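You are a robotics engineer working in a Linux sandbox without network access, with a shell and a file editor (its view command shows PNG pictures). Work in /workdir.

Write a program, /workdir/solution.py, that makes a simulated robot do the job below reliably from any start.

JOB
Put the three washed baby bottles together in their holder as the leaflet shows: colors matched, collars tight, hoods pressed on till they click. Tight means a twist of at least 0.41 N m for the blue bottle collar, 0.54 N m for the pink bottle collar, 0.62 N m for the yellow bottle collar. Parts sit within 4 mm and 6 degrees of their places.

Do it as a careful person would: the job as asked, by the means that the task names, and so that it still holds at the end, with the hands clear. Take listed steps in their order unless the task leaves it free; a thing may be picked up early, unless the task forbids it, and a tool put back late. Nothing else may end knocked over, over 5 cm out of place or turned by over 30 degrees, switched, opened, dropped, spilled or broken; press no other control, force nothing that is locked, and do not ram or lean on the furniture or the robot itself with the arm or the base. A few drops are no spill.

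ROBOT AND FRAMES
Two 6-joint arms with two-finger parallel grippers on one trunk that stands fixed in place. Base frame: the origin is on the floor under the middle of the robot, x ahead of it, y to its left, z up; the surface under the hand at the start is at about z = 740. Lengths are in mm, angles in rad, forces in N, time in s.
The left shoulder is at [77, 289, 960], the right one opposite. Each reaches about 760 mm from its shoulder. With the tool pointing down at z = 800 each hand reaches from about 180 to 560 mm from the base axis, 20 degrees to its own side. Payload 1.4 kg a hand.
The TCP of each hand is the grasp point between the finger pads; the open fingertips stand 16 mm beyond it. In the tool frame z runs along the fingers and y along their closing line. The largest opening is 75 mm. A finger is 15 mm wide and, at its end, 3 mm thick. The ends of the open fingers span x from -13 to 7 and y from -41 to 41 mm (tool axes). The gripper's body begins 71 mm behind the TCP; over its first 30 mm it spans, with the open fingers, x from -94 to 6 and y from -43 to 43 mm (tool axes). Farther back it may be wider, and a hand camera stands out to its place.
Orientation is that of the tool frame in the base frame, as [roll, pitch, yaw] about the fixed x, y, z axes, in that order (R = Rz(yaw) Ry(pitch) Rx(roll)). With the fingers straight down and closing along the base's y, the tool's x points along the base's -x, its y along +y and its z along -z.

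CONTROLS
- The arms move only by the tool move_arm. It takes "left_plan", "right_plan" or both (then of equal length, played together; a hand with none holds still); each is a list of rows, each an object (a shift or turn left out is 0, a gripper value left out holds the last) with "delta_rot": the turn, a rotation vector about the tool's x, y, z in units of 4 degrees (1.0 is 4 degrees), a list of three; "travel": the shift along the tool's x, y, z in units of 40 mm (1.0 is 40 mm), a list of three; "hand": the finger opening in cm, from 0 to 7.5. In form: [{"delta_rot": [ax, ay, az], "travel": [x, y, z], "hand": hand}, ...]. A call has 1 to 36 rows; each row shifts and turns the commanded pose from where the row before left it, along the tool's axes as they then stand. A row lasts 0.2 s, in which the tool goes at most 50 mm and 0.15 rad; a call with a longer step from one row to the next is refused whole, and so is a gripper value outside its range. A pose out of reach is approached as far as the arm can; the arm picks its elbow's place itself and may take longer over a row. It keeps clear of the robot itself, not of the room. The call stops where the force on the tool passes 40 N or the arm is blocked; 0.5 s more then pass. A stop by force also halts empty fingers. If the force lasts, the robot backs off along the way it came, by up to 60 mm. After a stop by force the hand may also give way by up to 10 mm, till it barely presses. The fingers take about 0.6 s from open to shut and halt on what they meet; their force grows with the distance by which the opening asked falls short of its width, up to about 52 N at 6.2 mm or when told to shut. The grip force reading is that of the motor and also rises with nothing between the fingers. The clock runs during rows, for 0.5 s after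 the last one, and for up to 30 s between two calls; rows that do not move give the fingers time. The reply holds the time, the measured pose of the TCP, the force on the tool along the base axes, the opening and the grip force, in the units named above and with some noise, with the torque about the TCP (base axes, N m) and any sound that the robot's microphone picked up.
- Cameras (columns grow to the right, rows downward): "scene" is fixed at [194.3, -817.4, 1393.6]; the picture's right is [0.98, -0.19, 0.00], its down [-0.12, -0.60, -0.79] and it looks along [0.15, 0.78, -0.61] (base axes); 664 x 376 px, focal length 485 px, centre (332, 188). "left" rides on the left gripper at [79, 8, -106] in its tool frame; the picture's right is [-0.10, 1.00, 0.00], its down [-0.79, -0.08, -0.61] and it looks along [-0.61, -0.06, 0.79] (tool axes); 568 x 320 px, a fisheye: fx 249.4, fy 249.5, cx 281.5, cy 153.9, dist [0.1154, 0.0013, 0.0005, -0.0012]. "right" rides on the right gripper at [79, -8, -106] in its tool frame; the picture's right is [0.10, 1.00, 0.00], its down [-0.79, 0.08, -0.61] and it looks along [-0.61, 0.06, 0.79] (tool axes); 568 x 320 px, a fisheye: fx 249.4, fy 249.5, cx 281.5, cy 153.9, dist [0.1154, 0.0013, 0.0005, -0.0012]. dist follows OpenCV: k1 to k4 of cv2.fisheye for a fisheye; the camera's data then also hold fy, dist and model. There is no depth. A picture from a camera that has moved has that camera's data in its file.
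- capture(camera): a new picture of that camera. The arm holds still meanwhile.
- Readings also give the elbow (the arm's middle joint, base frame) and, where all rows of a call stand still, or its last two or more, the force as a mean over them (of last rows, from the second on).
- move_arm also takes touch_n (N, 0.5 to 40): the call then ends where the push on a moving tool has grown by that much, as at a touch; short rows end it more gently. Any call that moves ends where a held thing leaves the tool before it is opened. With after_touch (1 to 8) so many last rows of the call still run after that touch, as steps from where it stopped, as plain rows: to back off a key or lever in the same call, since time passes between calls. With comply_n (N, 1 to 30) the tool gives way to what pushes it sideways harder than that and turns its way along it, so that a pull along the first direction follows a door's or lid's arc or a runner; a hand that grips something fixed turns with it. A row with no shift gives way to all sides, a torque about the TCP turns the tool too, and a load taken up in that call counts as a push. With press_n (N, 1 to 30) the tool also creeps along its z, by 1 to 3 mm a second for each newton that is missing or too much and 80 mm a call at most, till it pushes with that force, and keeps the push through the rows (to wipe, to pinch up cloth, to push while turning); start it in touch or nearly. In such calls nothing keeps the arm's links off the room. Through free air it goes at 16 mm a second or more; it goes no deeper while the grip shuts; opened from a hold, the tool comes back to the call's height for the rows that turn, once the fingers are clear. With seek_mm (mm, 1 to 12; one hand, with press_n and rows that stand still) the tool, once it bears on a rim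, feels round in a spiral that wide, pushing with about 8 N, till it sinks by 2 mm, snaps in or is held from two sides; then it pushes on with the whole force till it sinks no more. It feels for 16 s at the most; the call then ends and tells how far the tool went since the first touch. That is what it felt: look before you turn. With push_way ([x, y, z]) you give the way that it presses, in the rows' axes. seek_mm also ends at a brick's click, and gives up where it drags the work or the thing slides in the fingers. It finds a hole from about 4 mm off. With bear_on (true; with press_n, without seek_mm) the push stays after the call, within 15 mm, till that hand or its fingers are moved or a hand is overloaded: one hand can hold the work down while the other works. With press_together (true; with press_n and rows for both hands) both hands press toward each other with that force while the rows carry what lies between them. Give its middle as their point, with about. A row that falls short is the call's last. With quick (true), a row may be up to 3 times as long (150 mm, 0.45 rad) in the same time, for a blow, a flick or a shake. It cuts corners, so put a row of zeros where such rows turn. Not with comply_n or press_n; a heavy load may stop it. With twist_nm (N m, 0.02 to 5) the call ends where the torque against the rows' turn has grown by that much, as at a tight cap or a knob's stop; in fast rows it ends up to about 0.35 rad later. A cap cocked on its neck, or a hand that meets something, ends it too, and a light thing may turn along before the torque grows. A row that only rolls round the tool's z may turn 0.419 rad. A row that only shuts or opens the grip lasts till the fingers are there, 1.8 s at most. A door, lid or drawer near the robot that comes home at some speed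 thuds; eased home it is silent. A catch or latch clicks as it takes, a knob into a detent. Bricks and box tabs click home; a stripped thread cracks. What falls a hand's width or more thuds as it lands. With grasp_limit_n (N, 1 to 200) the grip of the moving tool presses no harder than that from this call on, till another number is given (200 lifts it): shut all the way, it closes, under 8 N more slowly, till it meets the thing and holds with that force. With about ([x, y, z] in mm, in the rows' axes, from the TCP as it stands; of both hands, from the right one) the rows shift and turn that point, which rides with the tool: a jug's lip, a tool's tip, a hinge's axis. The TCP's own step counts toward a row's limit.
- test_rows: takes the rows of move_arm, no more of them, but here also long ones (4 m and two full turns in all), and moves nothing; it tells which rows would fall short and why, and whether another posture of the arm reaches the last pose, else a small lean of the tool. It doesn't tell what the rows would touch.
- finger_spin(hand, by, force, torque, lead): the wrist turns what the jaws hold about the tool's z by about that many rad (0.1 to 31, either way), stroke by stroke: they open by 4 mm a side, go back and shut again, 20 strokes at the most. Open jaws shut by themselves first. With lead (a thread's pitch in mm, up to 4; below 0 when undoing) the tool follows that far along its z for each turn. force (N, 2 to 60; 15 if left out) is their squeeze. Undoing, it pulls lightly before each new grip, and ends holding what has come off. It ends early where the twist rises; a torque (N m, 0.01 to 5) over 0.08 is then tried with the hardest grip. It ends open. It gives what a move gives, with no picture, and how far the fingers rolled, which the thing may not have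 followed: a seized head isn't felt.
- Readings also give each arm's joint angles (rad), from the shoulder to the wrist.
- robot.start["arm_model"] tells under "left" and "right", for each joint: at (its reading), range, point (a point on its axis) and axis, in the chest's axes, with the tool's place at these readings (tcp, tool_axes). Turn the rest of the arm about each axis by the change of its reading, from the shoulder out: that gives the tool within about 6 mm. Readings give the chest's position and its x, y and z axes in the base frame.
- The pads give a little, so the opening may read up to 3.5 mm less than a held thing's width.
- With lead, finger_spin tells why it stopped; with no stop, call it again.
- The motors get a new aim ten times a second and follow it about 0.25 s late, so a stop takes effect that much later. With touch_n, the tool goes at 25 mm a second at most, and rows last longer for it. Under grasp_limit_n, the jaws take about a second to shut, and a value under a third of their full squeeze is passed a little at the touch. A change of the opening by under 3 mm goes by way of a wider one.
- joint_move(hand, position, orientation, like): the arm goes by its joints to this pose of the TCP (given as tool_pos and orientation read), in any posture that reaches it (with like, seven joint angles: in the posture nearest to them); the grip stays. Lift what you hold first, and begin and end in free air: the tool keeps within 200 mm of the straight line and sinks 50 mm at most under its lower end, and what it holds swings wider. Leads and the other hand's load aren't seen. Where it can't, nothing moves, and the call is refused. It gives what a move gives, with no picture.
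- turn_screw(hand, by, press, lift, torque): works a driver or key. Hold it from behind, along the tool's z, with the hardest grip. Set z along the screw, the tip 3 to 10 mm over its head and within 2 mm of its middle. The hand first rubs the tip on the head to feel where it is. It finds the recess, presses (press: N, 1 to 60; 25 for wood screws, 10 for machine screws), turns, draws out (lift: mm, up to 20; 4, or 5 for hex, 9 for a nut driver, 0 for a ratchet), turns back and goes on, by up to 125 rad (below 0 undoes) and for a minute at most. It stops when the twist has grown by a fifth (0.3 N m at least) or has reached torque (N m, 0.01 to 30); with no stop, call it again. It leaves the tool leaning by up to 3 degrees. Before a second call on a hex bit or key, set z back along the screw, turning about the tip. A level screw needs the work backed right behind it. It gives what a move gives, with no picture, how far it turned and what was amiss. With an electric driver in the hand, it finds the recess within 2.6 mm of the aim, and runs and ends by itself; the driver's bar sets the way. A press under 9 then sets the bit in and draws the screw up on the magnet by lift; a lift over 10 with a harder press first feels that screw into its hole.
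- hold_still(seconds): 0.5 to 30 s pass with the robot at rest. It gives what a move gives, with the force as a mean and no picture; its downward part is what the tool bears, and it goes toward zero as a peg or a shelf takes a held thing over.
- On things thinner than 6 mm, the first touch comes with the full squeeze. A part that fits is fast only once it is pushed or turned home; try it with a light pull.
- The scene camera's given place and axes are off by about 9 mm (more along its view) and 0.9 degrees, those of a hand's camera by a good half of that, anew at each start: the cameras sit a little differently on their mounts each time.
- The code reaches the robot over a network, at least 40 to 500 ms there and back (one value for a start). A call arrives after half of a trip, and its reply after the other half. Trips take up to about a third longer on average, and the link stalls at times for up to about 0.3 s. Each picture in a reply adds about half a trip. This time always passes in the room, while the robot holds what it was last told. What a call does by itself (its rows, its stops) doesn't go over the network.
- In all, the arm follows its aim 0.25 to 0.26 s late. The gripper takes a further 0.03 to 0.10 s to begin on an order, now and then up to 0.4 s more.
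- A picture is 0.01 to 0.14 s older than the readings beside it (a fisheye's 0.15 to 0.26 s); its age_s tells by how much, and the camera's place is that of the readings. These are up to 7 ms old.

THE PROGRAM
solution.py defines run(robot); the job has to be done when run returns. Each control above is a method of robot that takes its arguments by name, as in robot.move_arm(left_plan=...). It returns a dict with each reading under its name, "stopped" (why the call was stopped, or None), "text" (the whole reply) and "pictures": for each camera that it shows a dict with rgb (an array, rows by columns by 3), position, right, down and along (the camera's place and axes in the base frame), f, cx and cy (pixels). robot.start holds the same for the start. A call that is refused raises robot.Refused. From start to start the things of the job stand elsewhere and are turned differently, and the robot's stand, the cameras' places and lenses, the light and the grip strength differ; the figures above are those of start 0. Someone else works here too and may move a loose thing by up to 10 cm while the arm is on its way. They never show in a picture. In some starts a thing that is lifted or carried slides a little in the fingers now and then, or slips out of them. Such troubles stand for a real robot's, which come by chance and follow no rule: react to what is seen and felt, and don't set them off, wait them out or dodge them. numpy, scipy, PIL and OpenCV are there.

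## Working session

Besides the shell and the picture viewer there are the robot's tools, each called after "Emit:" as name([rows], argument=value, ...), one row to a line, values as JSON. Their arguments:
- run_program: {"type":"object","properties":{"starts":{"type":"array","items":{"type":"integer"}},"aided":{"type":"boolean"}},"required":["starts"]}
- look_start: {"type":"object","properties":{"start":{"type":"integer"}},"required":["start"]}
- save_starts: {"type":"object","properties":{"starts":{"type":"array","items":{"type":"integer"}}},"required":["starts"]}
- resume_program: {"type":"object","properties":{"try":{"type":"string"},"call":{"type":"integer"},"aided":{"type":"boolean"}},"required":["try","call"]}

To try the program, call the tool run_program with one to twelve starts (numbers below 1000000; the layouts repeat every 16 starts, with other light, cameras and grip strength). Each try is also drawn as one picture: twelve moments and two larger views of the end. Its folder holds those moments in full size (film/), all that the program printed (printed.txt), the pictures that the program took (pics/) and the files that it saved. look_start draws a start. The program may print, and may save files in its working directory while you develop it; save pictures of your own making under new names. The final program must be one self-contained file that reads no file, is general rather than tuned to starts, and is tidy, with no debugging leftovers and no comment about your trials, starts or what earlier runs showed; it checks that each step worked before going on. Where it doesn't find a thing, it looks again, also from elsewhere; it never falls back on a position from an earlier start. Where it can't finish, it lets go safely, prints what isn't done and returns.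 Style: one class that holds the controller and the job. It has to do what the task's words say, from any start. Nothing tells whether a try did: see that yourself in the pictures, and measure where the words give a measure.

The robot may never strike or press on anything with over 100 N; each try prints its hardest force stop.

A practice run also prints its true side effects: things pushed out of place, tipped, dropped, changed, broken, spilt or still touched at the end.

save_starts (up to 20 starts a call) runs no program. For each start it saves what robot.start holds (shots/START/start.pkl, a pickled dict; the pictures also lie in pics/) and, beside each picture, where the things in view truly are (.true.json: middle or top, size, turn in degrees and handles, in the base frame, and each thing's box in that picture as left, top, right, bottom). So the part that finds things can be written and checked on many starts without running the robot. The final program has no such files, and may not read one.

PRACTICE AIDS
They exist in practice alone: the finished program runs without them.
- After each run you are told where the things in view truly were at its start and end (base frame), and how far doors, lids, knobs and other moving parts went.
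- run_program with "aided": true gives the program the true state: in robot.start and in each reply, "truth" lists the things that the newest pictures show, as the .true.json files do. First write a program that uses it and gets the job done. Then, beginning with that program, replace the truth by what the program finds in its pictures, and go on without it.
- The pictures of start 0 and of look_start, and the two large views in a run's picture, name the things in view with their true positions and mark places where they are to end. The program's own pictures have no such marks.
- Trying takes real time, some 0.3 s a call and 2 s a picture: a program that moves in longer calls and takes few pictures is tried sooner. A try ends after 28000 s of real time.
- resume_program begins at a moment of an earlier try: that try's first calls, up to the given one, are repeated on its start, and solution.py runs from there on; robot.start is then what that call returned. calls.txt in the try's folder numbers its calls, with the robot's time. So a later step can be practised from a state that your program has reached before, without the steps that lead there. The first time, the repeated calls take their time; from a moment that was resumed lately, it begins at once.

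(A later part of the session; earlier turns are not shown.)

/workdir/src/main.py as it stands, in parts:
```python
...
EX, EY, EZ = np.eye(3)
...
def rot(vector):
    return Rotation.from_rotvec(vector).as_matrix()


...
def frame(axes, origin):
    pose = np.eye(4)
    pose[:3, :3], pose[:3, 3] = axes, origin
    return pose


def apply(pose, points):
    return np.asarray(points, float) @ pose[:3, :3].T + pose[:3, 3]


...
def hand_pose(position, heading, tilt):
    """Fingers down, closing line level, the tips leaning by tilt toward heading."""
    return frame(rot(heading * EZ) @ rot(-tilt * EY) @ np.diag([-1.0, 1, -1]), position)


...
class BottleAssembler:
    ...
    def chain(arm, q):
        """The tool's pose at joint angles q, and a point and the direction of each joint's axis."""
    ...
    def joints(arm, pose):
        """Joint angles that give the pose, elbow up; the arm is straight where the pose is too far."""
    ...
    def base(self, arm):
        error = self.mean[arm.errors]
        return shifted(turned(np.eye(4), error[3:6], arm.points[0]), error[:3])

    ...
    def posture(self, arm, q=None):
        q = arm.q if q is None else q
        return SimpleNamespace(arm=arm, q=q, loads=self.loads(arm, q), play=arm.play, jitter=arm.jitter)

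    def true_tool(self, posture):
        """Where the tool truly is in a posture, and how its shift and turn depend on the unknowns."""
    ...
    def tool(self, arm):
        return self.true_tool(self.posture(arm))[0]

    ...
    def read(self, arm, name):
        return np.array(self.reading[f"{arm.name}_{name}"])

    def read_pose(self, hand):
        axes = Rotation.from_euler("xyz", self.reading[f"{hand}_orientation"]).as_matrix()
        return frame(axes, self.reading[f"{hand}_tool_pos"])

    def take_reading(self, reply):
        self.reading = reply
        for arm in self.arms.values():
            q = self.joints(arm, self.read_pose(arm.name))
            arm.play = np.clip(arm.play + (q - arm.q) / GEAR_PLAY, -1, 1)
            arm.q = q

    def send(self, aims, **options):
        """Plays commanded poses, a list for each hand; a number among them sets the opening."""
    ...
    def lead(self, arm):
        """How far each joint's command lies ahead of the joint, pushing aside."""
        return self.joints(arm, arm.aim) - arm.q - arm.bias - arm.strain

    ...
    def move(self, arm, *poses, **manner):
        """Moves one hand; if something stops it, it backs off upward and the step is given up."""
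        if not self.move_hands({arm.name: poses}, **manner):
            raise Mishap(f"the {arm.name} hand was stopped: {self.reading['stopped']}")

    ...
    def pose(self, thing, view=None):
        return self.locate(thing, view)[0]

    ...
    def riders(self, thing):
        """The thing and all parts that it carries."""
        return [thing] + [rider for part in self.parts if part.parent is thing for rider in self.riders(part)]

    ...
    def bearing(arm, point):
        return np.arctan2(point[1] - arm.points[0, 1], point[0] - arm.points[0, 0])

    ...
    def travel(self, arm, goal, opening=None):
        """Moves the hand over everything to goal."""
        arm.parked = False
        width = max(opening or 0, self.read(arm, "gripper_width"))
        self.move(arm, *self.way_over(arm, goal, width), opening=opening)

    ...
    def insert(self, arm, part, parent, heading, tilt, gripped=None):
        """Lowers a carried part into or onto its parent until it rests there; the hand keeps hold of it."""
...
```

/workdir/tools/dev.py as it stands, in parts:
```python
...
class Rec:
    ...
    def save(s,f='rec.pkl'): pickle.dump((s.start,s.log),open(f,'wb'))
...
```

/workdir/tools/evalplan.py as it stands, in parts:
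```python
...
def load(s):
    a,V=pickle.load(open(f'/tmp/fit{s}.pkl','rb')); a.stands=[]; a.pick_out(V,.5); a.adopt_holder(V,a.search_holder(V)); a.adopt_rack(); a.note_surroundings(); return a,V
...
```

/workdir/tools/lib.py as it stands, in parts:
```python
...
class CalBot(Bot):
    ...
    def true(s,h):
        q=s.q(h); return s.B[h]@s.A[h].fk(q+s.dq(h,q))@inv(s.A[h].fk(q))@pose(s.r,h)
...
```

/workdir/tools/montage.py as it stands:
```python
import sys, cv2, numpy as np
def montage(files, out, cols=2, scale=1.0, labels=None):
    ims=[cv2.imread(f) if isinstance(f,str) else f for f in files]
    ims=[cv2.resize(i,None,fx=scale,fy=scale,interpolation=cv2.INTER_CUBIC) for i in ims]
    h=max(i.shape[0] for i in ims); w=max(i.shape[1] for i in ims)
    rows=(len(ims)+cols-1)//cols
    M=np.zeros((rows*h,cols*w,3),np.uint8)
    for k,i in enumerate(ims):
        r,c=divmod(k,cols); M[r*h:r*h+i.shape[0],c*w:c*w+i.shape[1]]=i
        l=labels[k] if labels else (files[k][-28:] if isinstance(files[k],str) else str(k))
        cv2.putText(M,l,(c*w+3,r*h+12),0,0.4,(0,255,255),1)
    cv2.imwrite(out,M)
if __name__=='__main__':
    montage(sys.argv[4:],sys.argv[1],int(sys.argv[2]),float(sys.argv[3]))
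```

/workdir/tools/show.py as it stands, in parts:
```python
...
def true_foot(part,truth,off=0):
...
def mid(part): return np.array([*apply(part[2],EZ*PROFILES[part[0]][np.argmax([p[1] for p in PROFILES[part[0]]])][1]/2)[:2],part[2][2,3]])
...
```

Emit:
resume_program(try="022_start24", call=57, aided=true)

```text
start 24: the program ran to its end; ended at 129 s after 38 calls; force stops 0; side effects: bb pink is still touched; picture: runs/023_start24/film.png
truly, at the start (base frame, mm): bottle holder middle [600.0, -86.0, 758.0], turned -90.0 degrees; blue baby bottle middle [633.0, 95.0, 792.0], turned 88.0 degrees; bottle vent middle [533.0, -363.0, 789.0], turned -90.0 degrees; bottle nipple middle [509.0, 67.0, 758.0], turned -1.0 degrees; pink baby bottle middle [400.0, 166.0, 792.0], turned -62.0 degrees; bottle vent middle [591.0, -363.0, 789.0], turned -90.0 degrees; bottle nipple middle [680.0, -27.0, 758.0], turned -69.0 degrees; yellow baby bottle middle [557.0, 176.0, 792.0], turned -32.0 degrees; bottle vent middle [649.0, -362.0, 789.0], turned -90.0 degrees; bottle nipple middle [438.0, -266.0, 758.0], turned 17.0 degrees; blue bottle collar middle [380.0, -92.0, 750.0], turned -97.0 degrees; blue bottle hood middle [361.0, -313.0, 764.0], turned -163.0 degrees; pink bottle collar middle [432.0, 69.0, 750.0], turned -89.0 degrees; pink bottle hood middle [493.0, -149.0, 764.0], turned -170.0 degrees; yellow bottle collar middle [364.0, -6.0, 750.0], turned -94.0 degrees; yellow bottle hood middle [481.0, -43.0, 764.0], turned 24.0 degrees
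truly, at the end (base frame, mm): bottle holder middle [600.0, -86.0, 758.0], turned -90.0 degrees; blue baby bottle middle [633.0, 95.0, 792.0], turned 88.0 degrees; bottle vent middle [533.0, -363.0, 789.0], turned -90.0 degrees; bottle nipple middle [509.0, 67.0, 758.0], turned -1.0 degrees; pink baby bottle middle [599.0, -88.0, 825.0], turned -94.0 degrees; bottle vent middle [591.0, -363.0, 789.0], turned -90.0 degrees; bottle nipple middle [387.0, -194.0, 758.0], turned -66.0 degrees; yellow baby bottle middle [557.0, 176.0, 792.0], turned -32.0 degrees; bottle vent middle [649.0, -362.0, 789.0], turned -90.0 degrees; bottle nipple middle [438.0, -266.0, 758.0], turned 17.0 degrees; blue bottle collar middle [380.0, -92.0, 750.0], turned -97.0 degrees; blue bottle hood middle [361.0, -313.0, 764.0], turned -163.0 degrees; pink bottle collar middle [432.0, 69.0, 750.0], turned -89.0 degrees; pink bottle hood middle [493.0, -149.0, 764.0], turned -170.0 degrees; yellow bottle collar middle [364.0, -6.0, 750.0], turned -94.0 degrees; yellow bottle hood middle [481.0, -43.0, 764.0], turned 24.0 degrees
118.8 [[608.0, -85.0, 839.0]]
None [[607.0, -86.0, 838.0]]; None [[605.0, -86.0, 836.0]]; None [[604.0, -87.0, 834.0]]; None [[603.0, -87.0, 832.0]]; None [[602.0, -88.0, 831.0]]; None [[601.0, -88.0, 829.0]]; None [[600.0, -89.0, 827.0]]; None [[599.0, -89.0, 826.0]]; None [[599.0, -89.0, 825.0]]; None [[600.0, -88.0, 825.0]]; None [[600.0, -88.0, 825.0]]; None [[600.0, -88.0, 825.0]]; None [[600.0, -88.0, 825.0]]; None [[600.0, -88.0, 825.0]]; None [[600.0, -88.0, 825.0]]; None [[600.0, -88.0, 825.0]]; None [[600.0, -88.0, 825.0]]; None [[600.0, -88.0, 825.0]]; None [[600.0, -88.0, 825.0]]; None [[600.0, -88.0, 825.0]]; None [[600.0, -88.0, 825.0]]; None [[600.0, -88.0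, 825.0]]; None [[600.0, -88.0, 825.0]]; None [[600.0, -88.0, 825.0]]; None [[600.0, -88.0, 825.0]]; None [[600.0, -88.0, 825.0]]; None [[600.0, -88.0, 825.0]]; None [[600.0, -88.0, 825.0]]; None [[600.0, -88.0, 825.0]]; None [[600.0, -88.0, 825.0]]; 121.4 [604.5, -81.5, 852.0] [16.7, 6.1, -0.9] [[600.0, -88.0, 825.0]]
122.4 [604.5, -81.5, 852.0] [15.2, 7.1, 0.6] [[600.0, -88.0, 825.0]]
123.5 [604.4, -81.6, 852.0] [15.2, 5.4, 0.4] [[600.0, -88.0, 825.0]]
124.5 [604.4, -81.6, 852.1] [15.0, 5.8, -0.6] [[600.0, -88.0, 825.0]]
125.6 [604.3, -81.6, 852.1] [14.8, 5.9, -0.2] [[600.0, -88.0, 825.0]]
126.6 [604.3, -81.6, 852.1] [14.5, 5.4, -0.5] [[600.0, -88.0, 825.0]]
127.7 [604.2, -81.6, 852.1] [14.7, 5.6, -0.8] [[600.0, -88.0, 825.0]]
128.7 [604.2, -81.6, 852.2] [13.5, 5.9, 0.0] [[599.0, -88.0, 825.0]]
```

```bash
cd /workdir && cat > solution.py <<'E'
import sys; sys.path.insert(0,'/workdir/tools')
from traced import *
np.set_printoptions(precision=0)
def run(robot):
    R=Rec(robot); a=pickle.load(open('/workdir/runs/022_start24/state58.pkl','rb')); a.robot=R; arm=a.arms['right']; b=a.riders(arm)[1]
    def tr(r): return np.array([(t['centre']) for t in r.get('truth',[]) if 'pink' in t['name'] and 'baby' in t['name']][0])
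    a.take_reading(R.hold_still(seconds=1.5)); off=tr(a.reading)-apply(a.pose(b),52.5*EZ)
    def probe(name,goal):
        e=lambda r:tr(r)-off-apply(a.pose(b),52.5*EZ)
        S=[e(a.reading)]; q=arm.q
        for i in range(12):
            r=R.test_rows(right_plan=[{'travel':[0,0,0]}])
            if i%4==3: S.append(e(r))
        a.take_reading(R.hold_still(seconds=.5))
        print(name,'miss',(a.tool(arm)-goal)[:3,3],'lead',a.lead(arm)*1000,'F',a.read(arm,'contact_force'),'dq',(arm.q-q)*1000,'err',*S,e(a.reading))
    H=lambda x,y,z,t=.5:hand_pose([x,y,z],a.bearing(arm,[x,y,0]),t)
    for name,g,st in [('up',H(560,-85,940),40),('in',H(420,-150,940),40),('down',H(420,-150,880),40),('up',H(420,-150,980),40),('down',H(420,-150,880),40),('out',H(590,-85,930),40),('down',H(590,-85,860),40),
                   ('up',H(590,-85,930),15),('down',H(590,-85,860),15),('up',H(590,-85,930),40),('swing',H(450,110,930),40),('swing',H(620,-260,930),40),('swing',H(450,110,930),20),('swing',H(620,-260,930),20)]:
        a.move(arm,g,step=st); probe(name+str(st),g)
    for g in [H(392,160,870),H(593,-85,858),H(392,160,870),H(620,-260,858),H(593,-85,858)]:
        a.travel(arm,g); probe('travel',g)
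    R.save()
E
```

```text
(no output)
```

Emit:
resume_program(try="022_start24", call=58, aided=true)

```text
start 24: the program ran to its end; ended at 221 s after 267 calls; force stops 0; side effects: bb pink is still touched; picture: runs/024_start24/film.png
truly, at the start (base frame, mm): bottle holder middle [600.0, -86.0, 758.0], turned -90.0 degrees; blue baby bottle middle [633.0, 95.0, 792.0], turned 88.0 degrees; bottle vent middle [533.0, -363.0, 789.0], turned -90.0 degrees; bottle nipple middle [509.0, 67.0, 758.0], turned -1.0 degrees; pink baby bottle middle [400.0, 166.0, 792.0], turned -62.0 degrees; bottle vent middle [591.0, -363.0, 789.0], turned -90.0 degrees; bottle nipple middle [680.0, -27.0, 758.0], turned -69.0 degrees; yellow baby bottle middle [557.0, 176.0, 792.0], turned -32.0 degrees; bottle vent middle [649.0, -362.0, 789.0], turned -90.0 degrees; bottle nipple middle [438.0, -266.0, 758.0], turned 17.0 degrees; blue bottle collar middle [380.0, -92.0, 750.0], turned -97.0 degrees; blue bottle hood middle [361.0, -313.0, 764.0], turned -163.0 degrees; pink bottle collar middle [432.0, 69.0, 750.0], turned -89.0 degrees; pink bottle hood middle [493.0, -149.0, 764.0], turned -170.0 degrees; yellow bottle collar middle [364.0, -6.0, 750.0], turned -94.0 degrees; yellow bottle hood middle [481.0, -43.0, 764.0], turned 24.0 degrees
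truly, at the end (base frame, mm): bottle holder middle [600.0, -86.0, 758.0], turned -90.0 degrees; blue baby bottle middle [633.0, 95.0, 792.0], turned 88.0 degrees; bottle vent middle [533.0, -363.0, 789.0], turned -90.0 degrees; bottle nipple middle [509.0, 67.0, 758.0], turned -1.0 degrees; pink baby bottle middle [597.0, -88.0, 827.0], turned -95.0 degrees; bottle vent middle [591.0, -363.0, 789.0], turned -90.0 degrees; bottle nipple middle [387.0, -194.0, 758.0], turned -66.0 degrees; yellow baby bottle middle [557.0, 176.0, 792.0], turned -32.0 degrees; bottle vent middle [649.0, -362.0, 789.0], turned -90.0 degrees; bottle nipple middle [438.0, -266.0, 758.0], turned 17.0 degrees; blue bottle collar middle [380.0, -92.0, 750.0], turned -97.0 degrees; blue bottle hood middle [361.0, -313.0, 764.0], turned -163.0 degrees; pink bottle collar middle [432.0, 69.0, 750.0], turned -89.0 degrees; pink bottle hood middle [493.0, -149.0, 764.0], turned -170.0 degrees; yellow bottle collar middle [364.0, -6.0, 750.0], turned -94.0 degrees; yellow bottle hood middle [481.0, -43.0, 764.0], turned 24.0 degrees
 [3. 1. 2.] [3. 1. 2.] [3. 1. 3.]
out40 miss [1. 0. 2.] lead [-4. 12. -3.  2.  4.  4.] F [-12.  -4.  -4.] dq [0. 3. 2. 9. 1. 1.] err [-23.  -8. -39.] [-25.  -9. -39.] [-21.  -7. -32.] [-18.  -6. -26.] [-6. -1. -1.]
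down40 miss [ -1.  -0. -17.] lead [ -4. -18.  15.  -3.   4.   5.] F [15.  6.  2.] dq [ -0.  -9.   2. -13.  -0.  -0.] err [11.  6. 17.] [ 7.  4. 11.] [3. 2. 6.] [3. 2. 6.] [-1.  1.  1.]
up15 miss [-3. -1. -0.] lead [ -4.  25. -34.  15.   4.   5.] F [-11.  -5.  -4.] dq [-0. -5.  8. -5.  1.  1.] err [-4. -1. -1.] [-4. -1.  0.] [-4. -1.  0.] [-4. -1.  0.] [-4. -1.  0.]
down15 miss [ 1. -0. -5.] lead [ -3.  -5.  16. -10.   4.   5.] F [6. 3. 1.] dq [-0.  1. -1.  1. -0. -0.] err [0. 1. 2.] [0. 1. 2.] [0. 1. 2.] [0. 0. 2.] [0. 0. 2.]
up40 miss [1. 0. 5.] lead [ 4. 12.  0.  5.  4.  4.] F [-11.  -6.  -4.] dq [  0.   3. -13.   3.  -0.  -1.] err [-11.  -4. -14.] [-5. -2. -1.] [-4. -1.  1.] [-4. -1.  1.] [-5. -1. -1.]
swing40 miss [ 1. -0. -1.] lead [ 5. -0. 10. -4.  1. -3.] F [2. 1. 1.] dq [ 0. -1.  2. -1.  0.  0.] err [1. 0. 1.] [1. 0. 1.] [1. 0. 1.] [1. 0. 1.] [1. 0. 1.]
swing40 miss [-1.  2.  2.] lead [ -5.  20. -25.  19.   5.   0.] F [-10.  -0.  -4.] dq [-0.  1. -2.  1. -0. -0.] err [-0.  2.  0.] [-0.  2.  0.] [-0.  2.  0.] [-0.  1.  0.] [-1.  1.  0.]
swing20 miss [2. 1. 3.] lead [ 5.  7.  4.  4.  3. -0.] F [-6. -7. -3.] dq [-0. -5. 10. -7. -1. -0.] err [0. 1. 1.] [0. 1. 1.] [0. 1. 1.] [0. 1. 1.] [0. 0. 2.]
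swing20 miss [-1.  1.  1.] lead [ -5.  14. -15.  10.   3.  -1.] F [-10.  -1.  -3.] dq [-0.  0. -1.  1. -0. -0.] err [-1.  1.  1.] [-1.  1.  1.] [-1.  1.  1.] [-1.  1.  1.] [-1.  1.  1.]
travel miss [-2. -2. -9.] lead [  3. -19.   1.  -5.   1.  -2.] F [ 3.  3. -2.] dq [ 0. -1.  1. -1.  1.  1.] err [1. 2. 1.] [1. 2. 1.] [1. 2. 1.] [1. 2. 1.] [2. 2. 1.]
travel miss [  1.   1. -18.] lead [ -3. -28.  10.  14.   9.  -0.] F [17.  7.  1.] dq [  1.  -8.   7. -30.   1.   2.] err [13.  6. 20.] [11.  5. 15.] [ 7.  4. 10.] [5. 3. 5.] [-1.  1.  1.]
travel miss [ 1.  0. -2.] lead [  4. -10.   2.  -1.   2.  -3.] F [6. 8. 0.] dq [ 0.  1.  6.  2. -0.  0.] err [4. 4. 7.] [1. 0. 0.] [ 1.  0. -1.] [ 1.  0. -1.] [2. 1. 2.]
travel miss [ -3.  -0. -10.] lead [-4. -1.  2. -4.  2.  3.] F [6. 1. 1.] dq [-0. -1.  1. -0. -0. -0.] err [-1.  1.  2.] [-1.  1.  2.] [-1.  1.  2.] [-1.  1.  2.] [-1.  1.  2.]
travel miss [ -1.   0. -16.] lead [  2. -23.  12.  -0.   0.  -2.] F [16.  5.  1.] dq [  1.  -9.   1. -12.   0.   0.] err [3. 2. 6.] [2. 2. 5.] [2. 2. 5.] [2. 2. 5.] [-1.  0.  1.]
```

```bash
cd /workdir && head -8 runs/024_start24/printed.txt; cat > /tmp/t1.py <<'E'
import sys; sys.path.insert(0,'/workdir/tools')
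from dev import *
from main import *
st,L=pickle.load(open('/workdir/runs/024_start24/rec.pkl','rb'))
for n,k,r,_ in L:
    if n!='test_rows': print(n,len(k.get('right_plan',[])),r['time_s'],r['right_joint angles'],r['right_elbow'],r['right_tool_pos'],[(t['centre'],t['tilt']) for t in r.get('truth',[]) if 'pink' in t['name'] and 'baby' in t['name']])
E
python /tmp/t1.py
```

```text
up40 miss [-1. -1.  1.] lead [  4. -18. -11.   7.   3.  -1.] F [ 1.  0. -3.] dq [ 0. -2.  4. -3.  0.  0.] err [1. 1. 1.] [1. 1. 1.] [1. 1. 1.] [1. 1. 1.] [1. 0. 0.]
in40 miss [-1.  1.  3.] lead [-6. -7.  3. -4.  1. -3.] F [4. 2. 1.] dq [-0. -0.  1. -0. -0. -0.] err [2. 2. 3.] [2. 2. 3.] [2. 2. 3.] [2. 1. 3.] [2. 1. 3.]
down40 miss [ 1. -1.  2.] lead [-3. 14.  8. -7.  2. -2.] F [-0.  1.  1.] dq [-0. -0.  1. -1. -0. -0.] err [2. 2. 2.] [2. 2. 2.] [2. 2. 2.] [2. 2. 2.] [2. 2. 2.]
up40 miss [-1. -1. -2.] lead [  5.  -8. -15.  12.   2.  -3.] F [-1. -1. -3.] dq [ 0.  0. -1.  1.  0.  0.] err [2. 1. 2.] [2. 1. 2.] [2. 1. 2.] [2. 1. 2.] [2. 1. 2.]
down40 miss [0. 1. 3.] lead [ 2. 16.  6. -4.  1. -3.] F [-0. -1.  2.] dq [ 0. -0.  1. -1.  0.  0.] err [3. 1. 2.] [3. 1. 2.] [3. 1. 2.] [3. 1. 2.] [3. 1. 3.]
out40 miss [1. 0. 2.] lead [-4. 12. -3.  2.  4.  4.] F [-12.  -4.  -4.] dq [0. 3. 2. 9. 1. 1.] err [-23.  -8. -39.] [-25.  -9. -39.] [-21.  -7. -32.] [-18.  -6. -26.] [-6. -1. -1.]
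down40 miss [ -1.  -0. -17.] lead [ -4. -18.  15.  -3.   4.   5.] F [15.  6.  2.] dq [ -0.  -9.   2. -13.  -0.  -0.] err [11.  6. 17.] [ 7.  4. 11.] [3. 2. 6.] [3. 2. 6.] [-1.  1.  1.]
up15 miss [-3. -1. -0.] lead [ -4.  25. -34.  15.   4.   5.] F [-11.  -5.  -4.] dq [-0. -5.  8. -5.  1.  1.] err [-4. -1. -1.] [-4. -1.  0.] [-4. -1.  0.] [-4. -1.  0.] [-4. -1.  0.]
hold_still 0 120.9 [0.384, 1.019, 0.0, 0.869, 0.693, 1.581, 0.002] [286.9, -208.0, 1098.1] [604.6, -81.5, 852.0] [([600.0, -88.0, 825.0], 1)]
move_arm 7 122.9 [0.41, 0.81, 0.0, 0.86, 0.897, 1.581, 0.002] [254.1, -216.0, 1142.0] [569.0, -79.9, 952.2] [([566.0, -89.0, 925.0], 1)]
hold_still 0 124.5 [0.41, 0.81, 0.0, 0.859, 0.897, 1.581, 0.002] [252.9, -216.0, 1141.9] [569.0, -79.7, 952.5] [([566.0, -89.0, 925.0], 0)]
move_arm 9 126.9 [0.403, 0.134, 0.0, 1.848, 0.572, 1.585, 0.005] [111.1, -278.1, 1222.2] [429.0, -144.9, 953.7] [([427.0, -150.0, 929.0], 0)]
hold_still 0 128.6 [0.403, 0.134, 0.0, 1.848, 0.572, 1.585, 0.005] [111.1, -278.1, 1222.2] [428.9, -145.0, 953.7] [([427.0, -151.0, 929.0], 0)]
move_arm 6 130.4 [0.396, 0.211, 0.0, 2.009, 0.344, 1.583, 0.003] [128.9, -270.9, 1218.0] [430.6, -146.5, 892.7] [([429.0, -152.0, 868.0], 0)]
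hold_still 0 132.1 [0.396, 0.211, 0.0, 2.011, 0.344, 1.583, 0.003] [128.9, -270.9, 1218.0] [430.5, -146.6, 892.5] [([429.0, -152.0, 868.0], 0)]
move_arm 7 134.0 [0.403, 0.134, 0.0, 1.707, 0.728, 1.583, 0.003] [111.0, -277.9, 1222.0] [429.4, -144.8, 988.5] [([427.0, -153.0, 964.0], 0)]
hold_still 0 135.8 [0.403, 0.133, 0.0, 1.707, 0.728, 1.583, 0.003] [111.0, -277.9, 1222.0] [429.4, -144.7, 988.7] [([427.0, -153.0, 964.0], 0)]
move_arm 7 137.8 [0.407, 0.208, 0.0, 2.012, 0.339, 1.583, 0.005] [127.9, -271.1, 1217.8] [429.2, -142.7, 893.2] [([429.0, -151.0, 869.0], 0)]
hold_still 0 139.4 [0.407, 0.208, 0.0, 2.012, 0.339, 1.583, 0.005] [127.9, -270.0, 1218.0] [429.1, -142.7, 893.0] [([429.0, -151.0, 869.0], 0)]
move_arm 10 142.0 [0.387, 1.033, 0.0, 0.475, 1.037, 1.58, -0.003] [289.0, -207.0, 1094.8] [603.7, -80.3, 946.9] [([576.0, -95.0, 880.0], 6)]
hold_still 0 143.7 [0.386, 1.042, 0.0, 0.466, 1.051, 1.58, -0.003] [290.1, -207.1, 1093.0] [601.5, -81.1, 943.6] [([591.0, -89.0, 915.0], 0)]
move_arm 6 145.5 [0.387, 1.009, 0.0, 0.89, 0.712, 1.58, 0.003] [285.0, -208.1, 1100.1] [596.1, -82.7, 848.8] [([602.0, -84.0, 839.0], 0)]
hold_still 0 147.2 [0.387, 1.002, 0.0, 0.888, 0.702, 1.58, 0.003] [283.9, -207.8, 1102.0] [599.4, -81.6, 854.3] [([594.0, -88.0, 828.0], 2)]
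move_arm 10 149.7 [0.386, 1.018, 0.0, 0.518, 1.037, 1.58, 0.003] [287.0, -207.8, 1099.0] [597.8, -82.7, 941.0] [([589.0, -90.0, 913.0], 1)]
hold_still 0 151.4 [0.386, 1.018, 0.0, 0.515, 1.037, 1.58, 0.003] [287.0, -207.8, 1099.0] [597.8, -82.8, 941.6] [([589.0, -90.0, 914.0], 1)]
move_arm 9 153.7 [0.386, 0.979, 0.0, 0.888, 0.703, 1.58, 0.003] [282.1, -210.2, 1107.0] [601.6, -81.8, 867.0] [([597.0, -87.0, 841.0], 1)]
hold_still 0 155.4 [0.386, 0.979, 0.0, 0.888, 0.702, 1.58, 0.003] [282.1, -210.2, 1107.0] [601.5, -81.9, 866.9] [([597.0, -88.0, 841.0], 1)]
move_arm 6 157.2 [0.391, 1.026, 0.0, 0.494, 1.04, 1.58, 0.005] [287.0, -206.1, 1097.0] [599.4, -79.3, 943.9] [([585.0, -92.0, 903.0], 2)]
hold_still 0 159.1 [0.391, 1.026, 0.0, 0.485, 1.04, 1.58, 0.005] [287.0, -206.1, 1097.0] [600.4, -78.7, 946.5] [([592.0, -89.0, 918.0], 0)]
move_arm 12 162.1 [0.819, 1.005, 0.0, 0.541, 1.021, 1.581, 0.012] [226.0, -122.9, 1101.0] [456.9, 122.7, 941.8] [([458.0, 106.0, 914.0], 1)]
hold_still 0 164.0 [0.819, 1.005, 0.0, 0.541, 1.021, 1.581, 0.012] [226.0, -122.9, 1101.0] [456.8, 122.7, 941.8] [([458.0, 106.0, 914.0], 1)]
move_arm 17 168.0 [0.072, 0.902, 0.0, 0.737, 0.918, 1.58, -0.009] [286.2, -284.0, 1123.9] [630.0, -260.8, 942.4] [([625.0, -259.0, 916.0], 0)]
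hold_still 0 169.7 [0.072, 0.902, 0.0, 0.737, 0.918, 1.58, -0.009] [287.1, -284.0, 1123.7] [630.1, -260.9, 942.5] [([625.0, -260.0, 916.0], 0)]
move_arm 29 176.1 [0.819, 0.993, 0.0, 0.55, 1.011, 1.581, 0.016] [225.1, -123.9, 1104.0] [458.2, 123.3, 946.4] [([459.0, 107.0, 919.0], 0)]
hold_still 0 177.8 [0.819, 0.993, 0.0, 0.55, 1.011, 1.581, 0.016] [225.1, -123.9, 1104.0] [458.2, 123.4, 946.5] [([459.0, 107.0, 919.0], 0)]
move_arm 29 184.1 [0.07, 0.913, 0.0, 0.717, 0.934, 1.58, -0.009] [288.0, -284.0, 1122.1] [629.8, -262.0, 941.5] [([624.0, -261.0, 916.0], 0)]
hold_still 0 185.8 [0.07, 0.911, 0.0, 0.717, 0.934, 1.58, -0.009] [288.0, -284.0, 1122.1] [629.8, -262.1, 941.7] [([624.0, -261.0, 916.0], 0)]
move_arm 26 191.6 [0.958, 0.96, 0.0, 0.892, 0.728, 1.583, 0.017] [196.2, -107.0, 1110.9] [393.8, 172.8, 874.1] [([398.0, 155.0, 846.0], 2)]
hold_still 0 193.3 [0.958, 0.96, 0.0, 0.894, 0.728, 1.583, 0.017] [196.0, -107.1, 1112.0] [393.8, 172.9, 874.4] [([398.0, 155.0, 846.0], 1)]
move_arm 23 198.5 [0.384, 1.028, 0.0, 0.86, 0.723, 1.576, 0.0] [288.3, -208.1, 1095.9] [599.2, -83.1, 847.0] [([607.0, -84.0, 841.0], 2)]
hold_still 0 200.2 [0.384, 1.021, 0.0, 0.866, 0.693, 1.576, 0.0] [287.2, -208.1, 1097.9] [604.6, -80.5, 851.9] [([599.0, -87.0, 825.0], 3)]
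move_arm 22 205.1 [0.956, 0.949, 0.0, 0.881, 0.716, 1.581, 0.014] [195.1, -108.1, 1113.9] [398.5, 177.0, 885.2] [([405.0, 162.0, 862.0], 1)]
hold_still 0 206.8 [0.956, 0.948, 0.0, 0.89, 0.716, 1.581, 0.014] [195.1, -108.1, 1113.9] [397.3, 175.5, 882.4] [([402.0, 157.0, 854.0], 2)]
move_arm 29 213.2 [0.068, 0.911, 0.0, 1.038, 0.632, 1.581, -0.005] [288.0, -284.0, 1121.9] [627.8, -263.0, 859.8] [([622.0, -262.0, 834.0], 3)]
hold_still 0 214.9 [0.068, 0.911, 0.0, 1.038, 0.632, 1.581, -0.005] [288.0, -284.0, 1121.9] [627.7, -263.1, 859.8] [([622.0, -262.0, 834.0], 3)]
move_arm 18 219.1 [0.391, 1.023, 0.0, 0.867, 0.716, 1.583, 0.005] [287.2, -205.9, 1097.0] [598.5, -80.1, 848.3] [([598.0, -88.0, 828.0], 4)]
hold_still 0 220.8 [0.391, 1.014, 0.0, 0.869, 0.703, 1.583, 0.005] [286.1, -207.0, 1099.0] [601.4, -78.6, 853.8] [([597.0, -88.0, 827.0], 4)]
```

```bash
cd /workdir && cat > solution.py <<'E'
import sys; sys.path.insert(0,'/workdir/tools')
from traced import *
np.set_printoptions(precision=0)
def run(robot):
    R=Rec(robot); a=pickle.load(open('/workdir/runs/022_start24/state58.pkl','rb')); a.robot=R; arm=a.arms['right']; b=a.riders(arm)[1]
    def tr(r): return np.array([(t['centre']) for t in r.get('truth',[]) if 'pink' in t['name'] and 'baby' in t['name']][0])
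    a.take_reading(R.hold_still(seconds=1.5)); off=tr(a.reading)-apply(a.pose(b),52.5*EZ); out=[]
    def go(q1,n,name,smooth=True):
        q0=a.joints(arm,arm.aim); s=np.arange(1,n+1)/n
        if smooth: s=s-np.sin(2*np.pi*s)/2/np.pi
        a.send({'right':[a.chain(arm,q0+(q1-q0)*x)[0] for x in s]}); q=arm.q; m=apply(a.pose(b),52.5*EZ)+off
        S=[tr(a.reading)]+[tr(R.test_rows(right_plan=[{'travel':[0,0,0]}])) for i in range(15)]
        a.take_reading(R.hold_still(seconds=1.5)); e=tr(a.reading)
        print(name,n,'dq',(arm.q-q)*1000,'e0',S[0]-m,'z',np.array(S)[::3,2]-e[2],'end',e-off-apply(a.pose(b),52.5*EZ),'F',a.read(arm,'contact_force'))
    Q=lambda j2,j3,pitch=2.6:np.array([.386,j2,j3,pitch-j2-j3,1.58,0])
    go(Q(.93,.88),5,'start')
    for n in (3,6,10):
        go(Q(1.03,.48),n,'far up'); go(Q(.93,.88),n,'far down')
    go(Q(.53,.88),3,'j2 up'); go(Q(.93,.88),3,'j2 down')
    go(Q(.62,1.3),5,'mid'); go(Q(.72,.9),3,'mid up'); go(Q(.62,1.3),3,'mid down')
    go(Q(.2,1.9),6,'near'); go(Q(.3,1.5),3,'near up'); go(Q(.2,1.9),3,'near down')
    R.save()
E
```

```text
(no output)
```

Emit:
resume_program(try="022_start24", call=58, aided=true)

```text
start 24: the program ran to its end; ended at 188 s after 256 calls; force stops 0; side effects: bb pink is still touched; picture: runs/025_start24/film.png
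truly, at the start (base frame, mm): bottle holder middle [600.0, -86.0, 758.0], turned -90.0 degrees; blue baby bottle middle [633.0, 95.0, 792.0], turned 88.0 degrees; bottle vent middle [533.0, -363.0, 789.0], turned -90.0 degrees; bottle nipple middle [509.0, 67.0, 758.0], turned -1.0 degrees; pink baby bottle middle [400.0, 166.0, 792.0], turned -62.0 degrees; bottle vent middle [591.0, -363.0, 789.0], turned -90.0 degrees; bottle nipple middle [680.0, -27.0, 758.0], turned -69.0 degrees; yellow baby bottle middle [557.0, 176.0, 792.0], turned -32.0 degrees; bottle vent middle [649.0, -362.0, 789.0], turned -90.0 degrees; bottle nipple middle [438.0, -266.0, 758.0], turned 17.0 degrees; blue bottle collar middle [380.0, -92.0, 750.0], turned -97.0 degrees; blue bottle hood middle [361.0, -313.0, 764.0], turned -163.0 degrees; pink bottle collar middle [432.0, 69.0, 750.0], turned -89.0 degrees; pink bottle hood middle [493.0, -149.0, 764.0], turned -170.0 degrees; yellow bottle collar middle [364.0, -6.0, 750.0], turned -94.0 degrees; yellow bottle hood middle [481.0, -43.0, 764.0], turned 24.0 degrees
truly, at the end (base frame, mm): bottle holder middle [600.0, -86.0, 758.0], turned -90.0 degrees; blue baby bottle middle [633.0, 95.0, 792.0], turned 88.0 degrees; bottle vent middle [533.0, -363.0, 789.0], turned -90.0 degrees; bottle nipple middle [509.0, 67.0, 758.0], turned -1.0 degrees; pink baby bottle middle [428.0, -156.0, 891.0], turned -94.0 degrees; bottle vent middle [591.0, -363.0, 789.0], turned -90.0 degrees; bottle nipple middle [387.0, -194.0, 758.0], turned -66.0 degrees; yellow baby bottle middle [557.0, 176.0, 792.0], turned -32.0 degrees; bottle vent middle [649.0, -362.0, 789.0], turned -90.0 degrees; bottle nipple middle [438.0, -266.0, 758.0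], turned 17.0 degrees; blue bottle collar middle [380.0, -92.0, 750.0], turned -97.0 degrees; blue bottle hood middle [361.0, -313.0, 764.0], turned -163.0 degrees; pink bottle collar middle [432.0, 69.0, 750.0], turned -89.0 degrees; pink bottle hood middle [493.0, -149.0, 764.0], turned -170.0 degrees; yellow bottle collar middle [364.0, -6.0, 750.0], turned -94.0 degrees; yellow bottle hood middle [481.0, -43.0, 764.0], turned 24.0 degrees
start 5 dq [ 0. -4.  6. -4.  1.  1.] e0 [ 0. -1.  1.] z [-1. -1. -1. -1. -1. -1.] end [0. 0. 1.] F [-0. -0. -3.]
far up 3 dq [ 1. -4. 21. 12.  1.  0.] e0 [-14.  -7. -21.] z [-14. -16. -15. -14. -13. -12.] end [-5. -2. -1.] F [-10.  -4.  -3.]
far down 3 dq [ 0.  6. -4. -5.  0.  0.] e0 [17.  6. 27.] z [28. 28. 21. 18. 15.  7.] end [-1. -0. -1.] F [12.  5.  1.]
far up 6 dq [ 1. -1. -3.  1.  0.  0.] e0 [-16.  -8. -25.] z [-26. -21. -16. -12.  -8.  -3.] end [-6. -3. -1.] F [-12.  -5.  -4.]
far down 6 dq [-1.  1.  7.  2. -2. -1.] e0 [14.  5. 23.] z [25. 19. 15. 10.  5.  0.] end [-0.  0.  1.] F [11.  5.  1.]
far up 10 dq [  0.  -8.   8. -11.   0.  -1.] e0 [ -9.  -5. -11.] z [-12.  -8.  -3.   0.   0.   0.] end [-6. -3. -0.] F [-11.  -5.  -4.]
far down 10 dq [-1.  1.  1.  0. -1. -1.] e0 [ 0. -1.  1.] z [1. 0. 0. 0. 0. 0.] end [-1. -1.  0.] F [8. 4. 0.]
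j2 up 3 dq [ 1.  3. -4.  3. -0. -1.] e0 [1. 1. 2.] z [0. 0. 0. 0. 0. 0.] end [1. 1. 2.] F [4. 2. 2.]
j2 down 3 dq [-1.  2. -4. -0. -0. -1.] e0 [1. 0. 1.] z [-1. -1. -1. -1. -1. -1.] end [-0. -0.  2.] F [-8. -3. -1.]
mid 5 dq [ 0. -0.  1. -0.  0.  0.] e0 [2. 1. 1.] z [0. 0. 0. 0. 0. 0.] end [1. 2. 1.] F [6. 2. 0.]
mid up 3 dq [-0. -1.  2. -3. -0. -0.] e0 [2. 0. 2.] z [0. 0. 0. 0. 0. 0.] end [1. 0. 2.] F [-8. -3. -4.]
mid down 3 dq [-0. -1.  2. -1. -0. -0.] e0 [1. 1. 1.] z [0. 0. 0. 0. 0. 0.] end [1. 1. 1.] F [7. 3. 0.]
near 6 dq [-0. -0.  1. -1. -0. -0.] e0 [1. 3. 2.] z [0. 0. 0. 0. 0. 0.] end [1. 3. 3.] F [4. 3. 1.]
near up 3 dq [ 0. -1. -1. -2. -0. -0.] e0 [1. 3. 2.] z [-1. -1. -1. -1. -1. -1.] end [1. 2. 3.] F [-4. -1. -4.]
near down 3 dq [ 2. -1.  2.  1.  2.  1.] e0 [1. 3. 2.] z [ 0. -1.  0.  0.  0.  0.] end [1. 3. 2.] F [ 5.  3. -1.]
```

```bash
cd /workdir && cat runs/025_start24/printed.txt
```

```text
start 5 dq [ 0. -4.  6. -4.  1.  1.] e0 [ 0. -1.  1.] z [-1. -1. -1. -1. -1. -1.] end [0. 0. 1.] F [-0. -0. -3.]
far up 3 dq [ 1. -4. 21. 12.  1.  0.] e0 [-14.  -7. -21.] z [-14. -16. -15. -14. -13. -12.] end [-5. -2. -1.] F [-10.  -4.  -3.]
far down 3 dq [ 0.  6. -4. -5.  0.  0.] e0 [17.  6. 27.] z [28. 28. 21. 18. 15.  7.] end [-1. -0. -1.] F [12.  5.  1.]
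far up 6 dq [ 1. -1. -3.  1.  0.  0.] e0 [-16.  -8. -25.] z [-26. -21. -16. -12.  -8.  -3.] end [-6. -3. -1.] F [-12.  -5.  -4.]
far down 6 dq [-1.  1.  7.  2. -2. -1.] e0 [14.  5. 23.] z [25. 19. 15. 10.  5.  0.] end [-0.  0.  1.] F [11.  5.  1.]
far up 10 dq [  0.  -8.   8. -11.   0.  -1.] e0 [ -9.  -5. -11.] z [-12.  -8.  -3.   0.   0.   0.] end [-6. -3. -0.] F [-11.  -5.  -4.]
far down 10 dq [-1.  1.  1.  0. -1. -1.] e0 [ 0. -1.  1.] z [1. 0. 0. 0. 0. 0.] end [-1. -1.  0.] F [8. 4. 0.]
j2 up 3 dq [ 1.  3. -4.  3. -0. -1.] e0 [1. 1. 2.] z [0. 0. 0. 0. 0. 0.] end [1. 1. 2.] F [4. 2. 2.]
j2 down 3 dq [-1.  2. -4. -0. -0. -1.] e0 [1. 0. 1.] z [-1. -1. -1. -1. -1. -1.] end [-0. -0.  2.] F [-8. -3. -1.]
mid 5 dq [ 0. -0.  1. -0.  0.  0.] e0 [2. 1. 1.] z [0. 0. 0. 0. 0. 0.] end [1. 2. 1.] F [6. 2. 0.]
mid up 3 dq [-0. -1.  2. -3. -0. -0.] e0 [2. 0. 2.] z [0. 0. 0. 0. 0. 0.] end [1. 0. 2.] F [-8. -3. -4.]
mid down 3 dq [-0. -1.  2. -1. -0. -0.] e0 [1. 1. 1.] z [0. 0. 0. 0. 0. 0.] end [1. 1. 1.] F [7. 3. 0.]
near 6 dq [-0. -0.  1. -1. -0. -0.] e0 [1. 3. 2.] z [0. 0. 0. 0. 0. 0.] end [1. 3. 3.] F [4. 3. 1.]
near up 3 dq [ 0. -1. -1. -2. -0. -0.] e0 [1. 3. 2.] z [-1. -1. -1. -1. -1. -1.] end [1. 2. 3.] F [-4. -1. -4.]
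near down 3 dq [ 2. -1.  2.  1.  2.  1.] e0 [1. 3. 2.] z [ 0. -1.  0.  0.  0.  0.] end [1. 3. 2.] F [ 5.  3. -1.]
```

```bash
cd /workdir && cat tools/evalsearch.py | head -40; cat > /tmp/t1.py <<'E'
import sys; sys.path.insert(0,'/workdir/tools')
from traced import *
from show import true_foot, mid
import json
np.set_printoptions(precision=1)
D=[]
for s in range(16):
    b=pickle.load(open(f'/tmp/world{s}.pkl','rb')); d=glob.glob(f'/workdir/runs/02[01]_start{s}')[0]; st,L=pickle.load(open(d+'/rec.pkl','rb'))
    T={}
    for f in glob.glob(f'/workdir/shots/{s}/pics/*.true.json'):
        j=json.load(open(f)); j=j if isinstance(j,list) else j.get('things',j)
        for t in j: T[str(t['centre'])]=t
    T=list(T.values()); P=[(p.kind,p.colour,b.pose(p),None) for p in b.parts if p.kind!='cup']
    X=np.array([(*mid(p),*t) for p in P for t in [true_foot(p,T)[0]] if t is not None]); u=X[:,0]+1j*X[:,1]; v=X[:,3]+1j*X[:,4]
    ok=abs(v-u-np.median((v-u).real)-1j*np.median((v-u).imag))<5; u,v=u[ok],v[ok]
    th=np.angle(((v-v.mean())*(u-u.mean()).conj()).sum()); t=v.mean()-np.exp(1j*th)*u.mean(); G=frame(rot(th*EZ),[t.real,t.imag,0])
    b.reading=st; row=[]
    for h,arm in b.arms.items():
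        R=b.read_pose(h); e=(G@b.true_tool(b.posture(arm,b.joints(arm,R)))[0]-R)[:3,3]; row+=[e,(G@b.base(arm)@np.r_[arm.points[0],1])[:3]-arm.points[0]]; D.append(e)
    print(s,'gauge',(v-u).mean().round(1),'%.2f'%np.degrees(th),'start err/base',*row)
print(np.mean(D,0),np.std(D,0))
E
python /tmp/t1.py 2>&1 | grep -v -i "deprec\|pickle.load"
```

```text
import sys; sys.path.insert(0,'/workdir/tools')
from dev import *
from main import *
from fit import things
from evalfit import align
for s in map(int,sys.argv[1:]):
    a,V=pickle.load(open(f'/tmp/cal{s}.pkl','rb')); TH=things(s); t=time.process_time(); out=[]; ms=[]
    a.balance(V); ad=a.adopt; a.adopt=lambda f:(ms.append(f.merit),ad(f))
    a.pick_out(V,.85,('blue','pink','green')); out.append(len(a.parts))
    for least in(.85,.7):
        a.pick_out(V,least); out.append(len(a.parts))
    H=a.search_holder(V); del a.adopt
    A=np.array([a.pose(q)[:3,3] for q in a.parts]); B=np.array([min((p for k,p,nm in TH if k==q.kind and (q.colour not in COLOURS or q.colour in nm)),key=lambda p:norm(p-x)) for q,x in zip(a.parts,A)])
    X=align(A,B); E=apply(X,A)-B
    print(s,'cpu %.0f'%(time.process_time()-t),out,dict(a.missing()),'min merit %.2f'%min(ms),'err',abs(E).max(0),'holder',None if H is None else apply(X,H[:3,3])-[p for k,p,n in TH if k=='cup'][1])
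    pickle.dump((a,V),open(f'/tmp/fit{s}.pkl','wb'))
0 gauge (10.3+2.1j) 0.24 start err/base [0.7 4.1 1.4] [ 6.  -0.5 -0.1] [ 0.7 -1.7 -0.9] [10.2  3.3 -3.5]
1 gauge (5.2-3.5j) -0.35 start err/base [ 2.   0.6 -1.2] [ 3.  -2.4 -2.9] [-0.8  1.2 -1.6] [ 2.   1.4 -1.9]
2 gauge (14.7+1j) 0.06 start err/base [ 0.6 -2.2  4. ] [13.8  0.7  3.3] [-0.2 -0.6 -0.4] [11.6 -0.9 -4.3]
3 gauge (7.1-0.6j) 0.13 start err/base [ 1.  -0.7  1.3] [0.8 0.4 0.9] [-2.4 -0.5 -3.6] [ 7.2 -2.2 -6.5]
4 gauge (12.9+0.3j) -0.28 start err/base [ 1.3 -1.3 -2. ] [ 8.3  2.3 -3.6] [-1.3  5.9 -1.9] [ 9.1  1.6 -7.5]
5 gauge (13.3+0.2j) 0.07 start err/base [2.4 1.6 1.4] [ 2.8 -0.9  2.7] [ 2.  13.5 -3.6] [21.   0.7 -9.9]
6 gauge (14.7-0.8j) 0.30 start err/base [ 1.1  0.9 -4. ] [ 7.6 -3.  -5.8] [3.3 9.2 1. ] [16.2 -0.3 -4.2]
7 gauge (4.5+3.8j) 0.46 start err/base [-0.4  0.2 -0.4] [-2.5  0.5  0.6] [0.6 2.5 0.4] [ 9.2  1.6 -1.7]
8 gauge (10.4-1.9j) -0.05 start err/base [0.3 1.4 1.2] [-1.5 -3.3  3.5] [-0.5 -2.1  1.1] [17.5  0.2 -6.7]
9 gauge (0.7-4.4j) -0.13 start err/base [ 1.2 -0.5 -3.5] [ 2.4 -5.9 -7.3] [-0.7 -3.5  1.9] [-6.9  0.4 -0.3]
10 gauge (1.5-0.9j) -0.10 start err/base [ 0.8 -1.6 -2.2] [-3.6 -0.2 -2.7] [ 0.9 -0.1  0.2] [ 3.1  0.  -1.6]
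11 gauge (8.2+0.1j) 0.20 start err/base [-1.8  6.7 -3.4] [13.9  0.3 -9.1] [0.5 3.2 0.2] [-2.9 -1.   0.8]
12 gauge (2.1+1.8j) 0.32 start err/base [ 1.4  6.3 -7.2] [ 14.7  -0.9 -13.7] [ -2.8 -10.4   1.3] [-15.5   1.8   3.5]
13 gauge (2.1-2.1j) -0.10 start err/base [ 1.1 -0.1 -1. ] [ 7.7  0.9 -4.4] [0.  2.1 0.9] [-7.3 -2.1  0.5]
14 gauge (9.5-0.2j) 0.01 start err/base [-1.7 -2.9 -1.4] [-2.   3.7 -2.5] [ 1.4 -7.2 -3.1] [17.1 -2.8 -6.7]
15 gauge (-6.2-1.7j) -0.04 start err/base [-0.6 -2.7 -1. ] [-15.3  -2.2  -0.9] [ 1.7 -0.6 -1.5] [-1.6 -1.2 -2. ]
[ 0.4  0.6 -0.9] [1.4 4.4 2.2]
```

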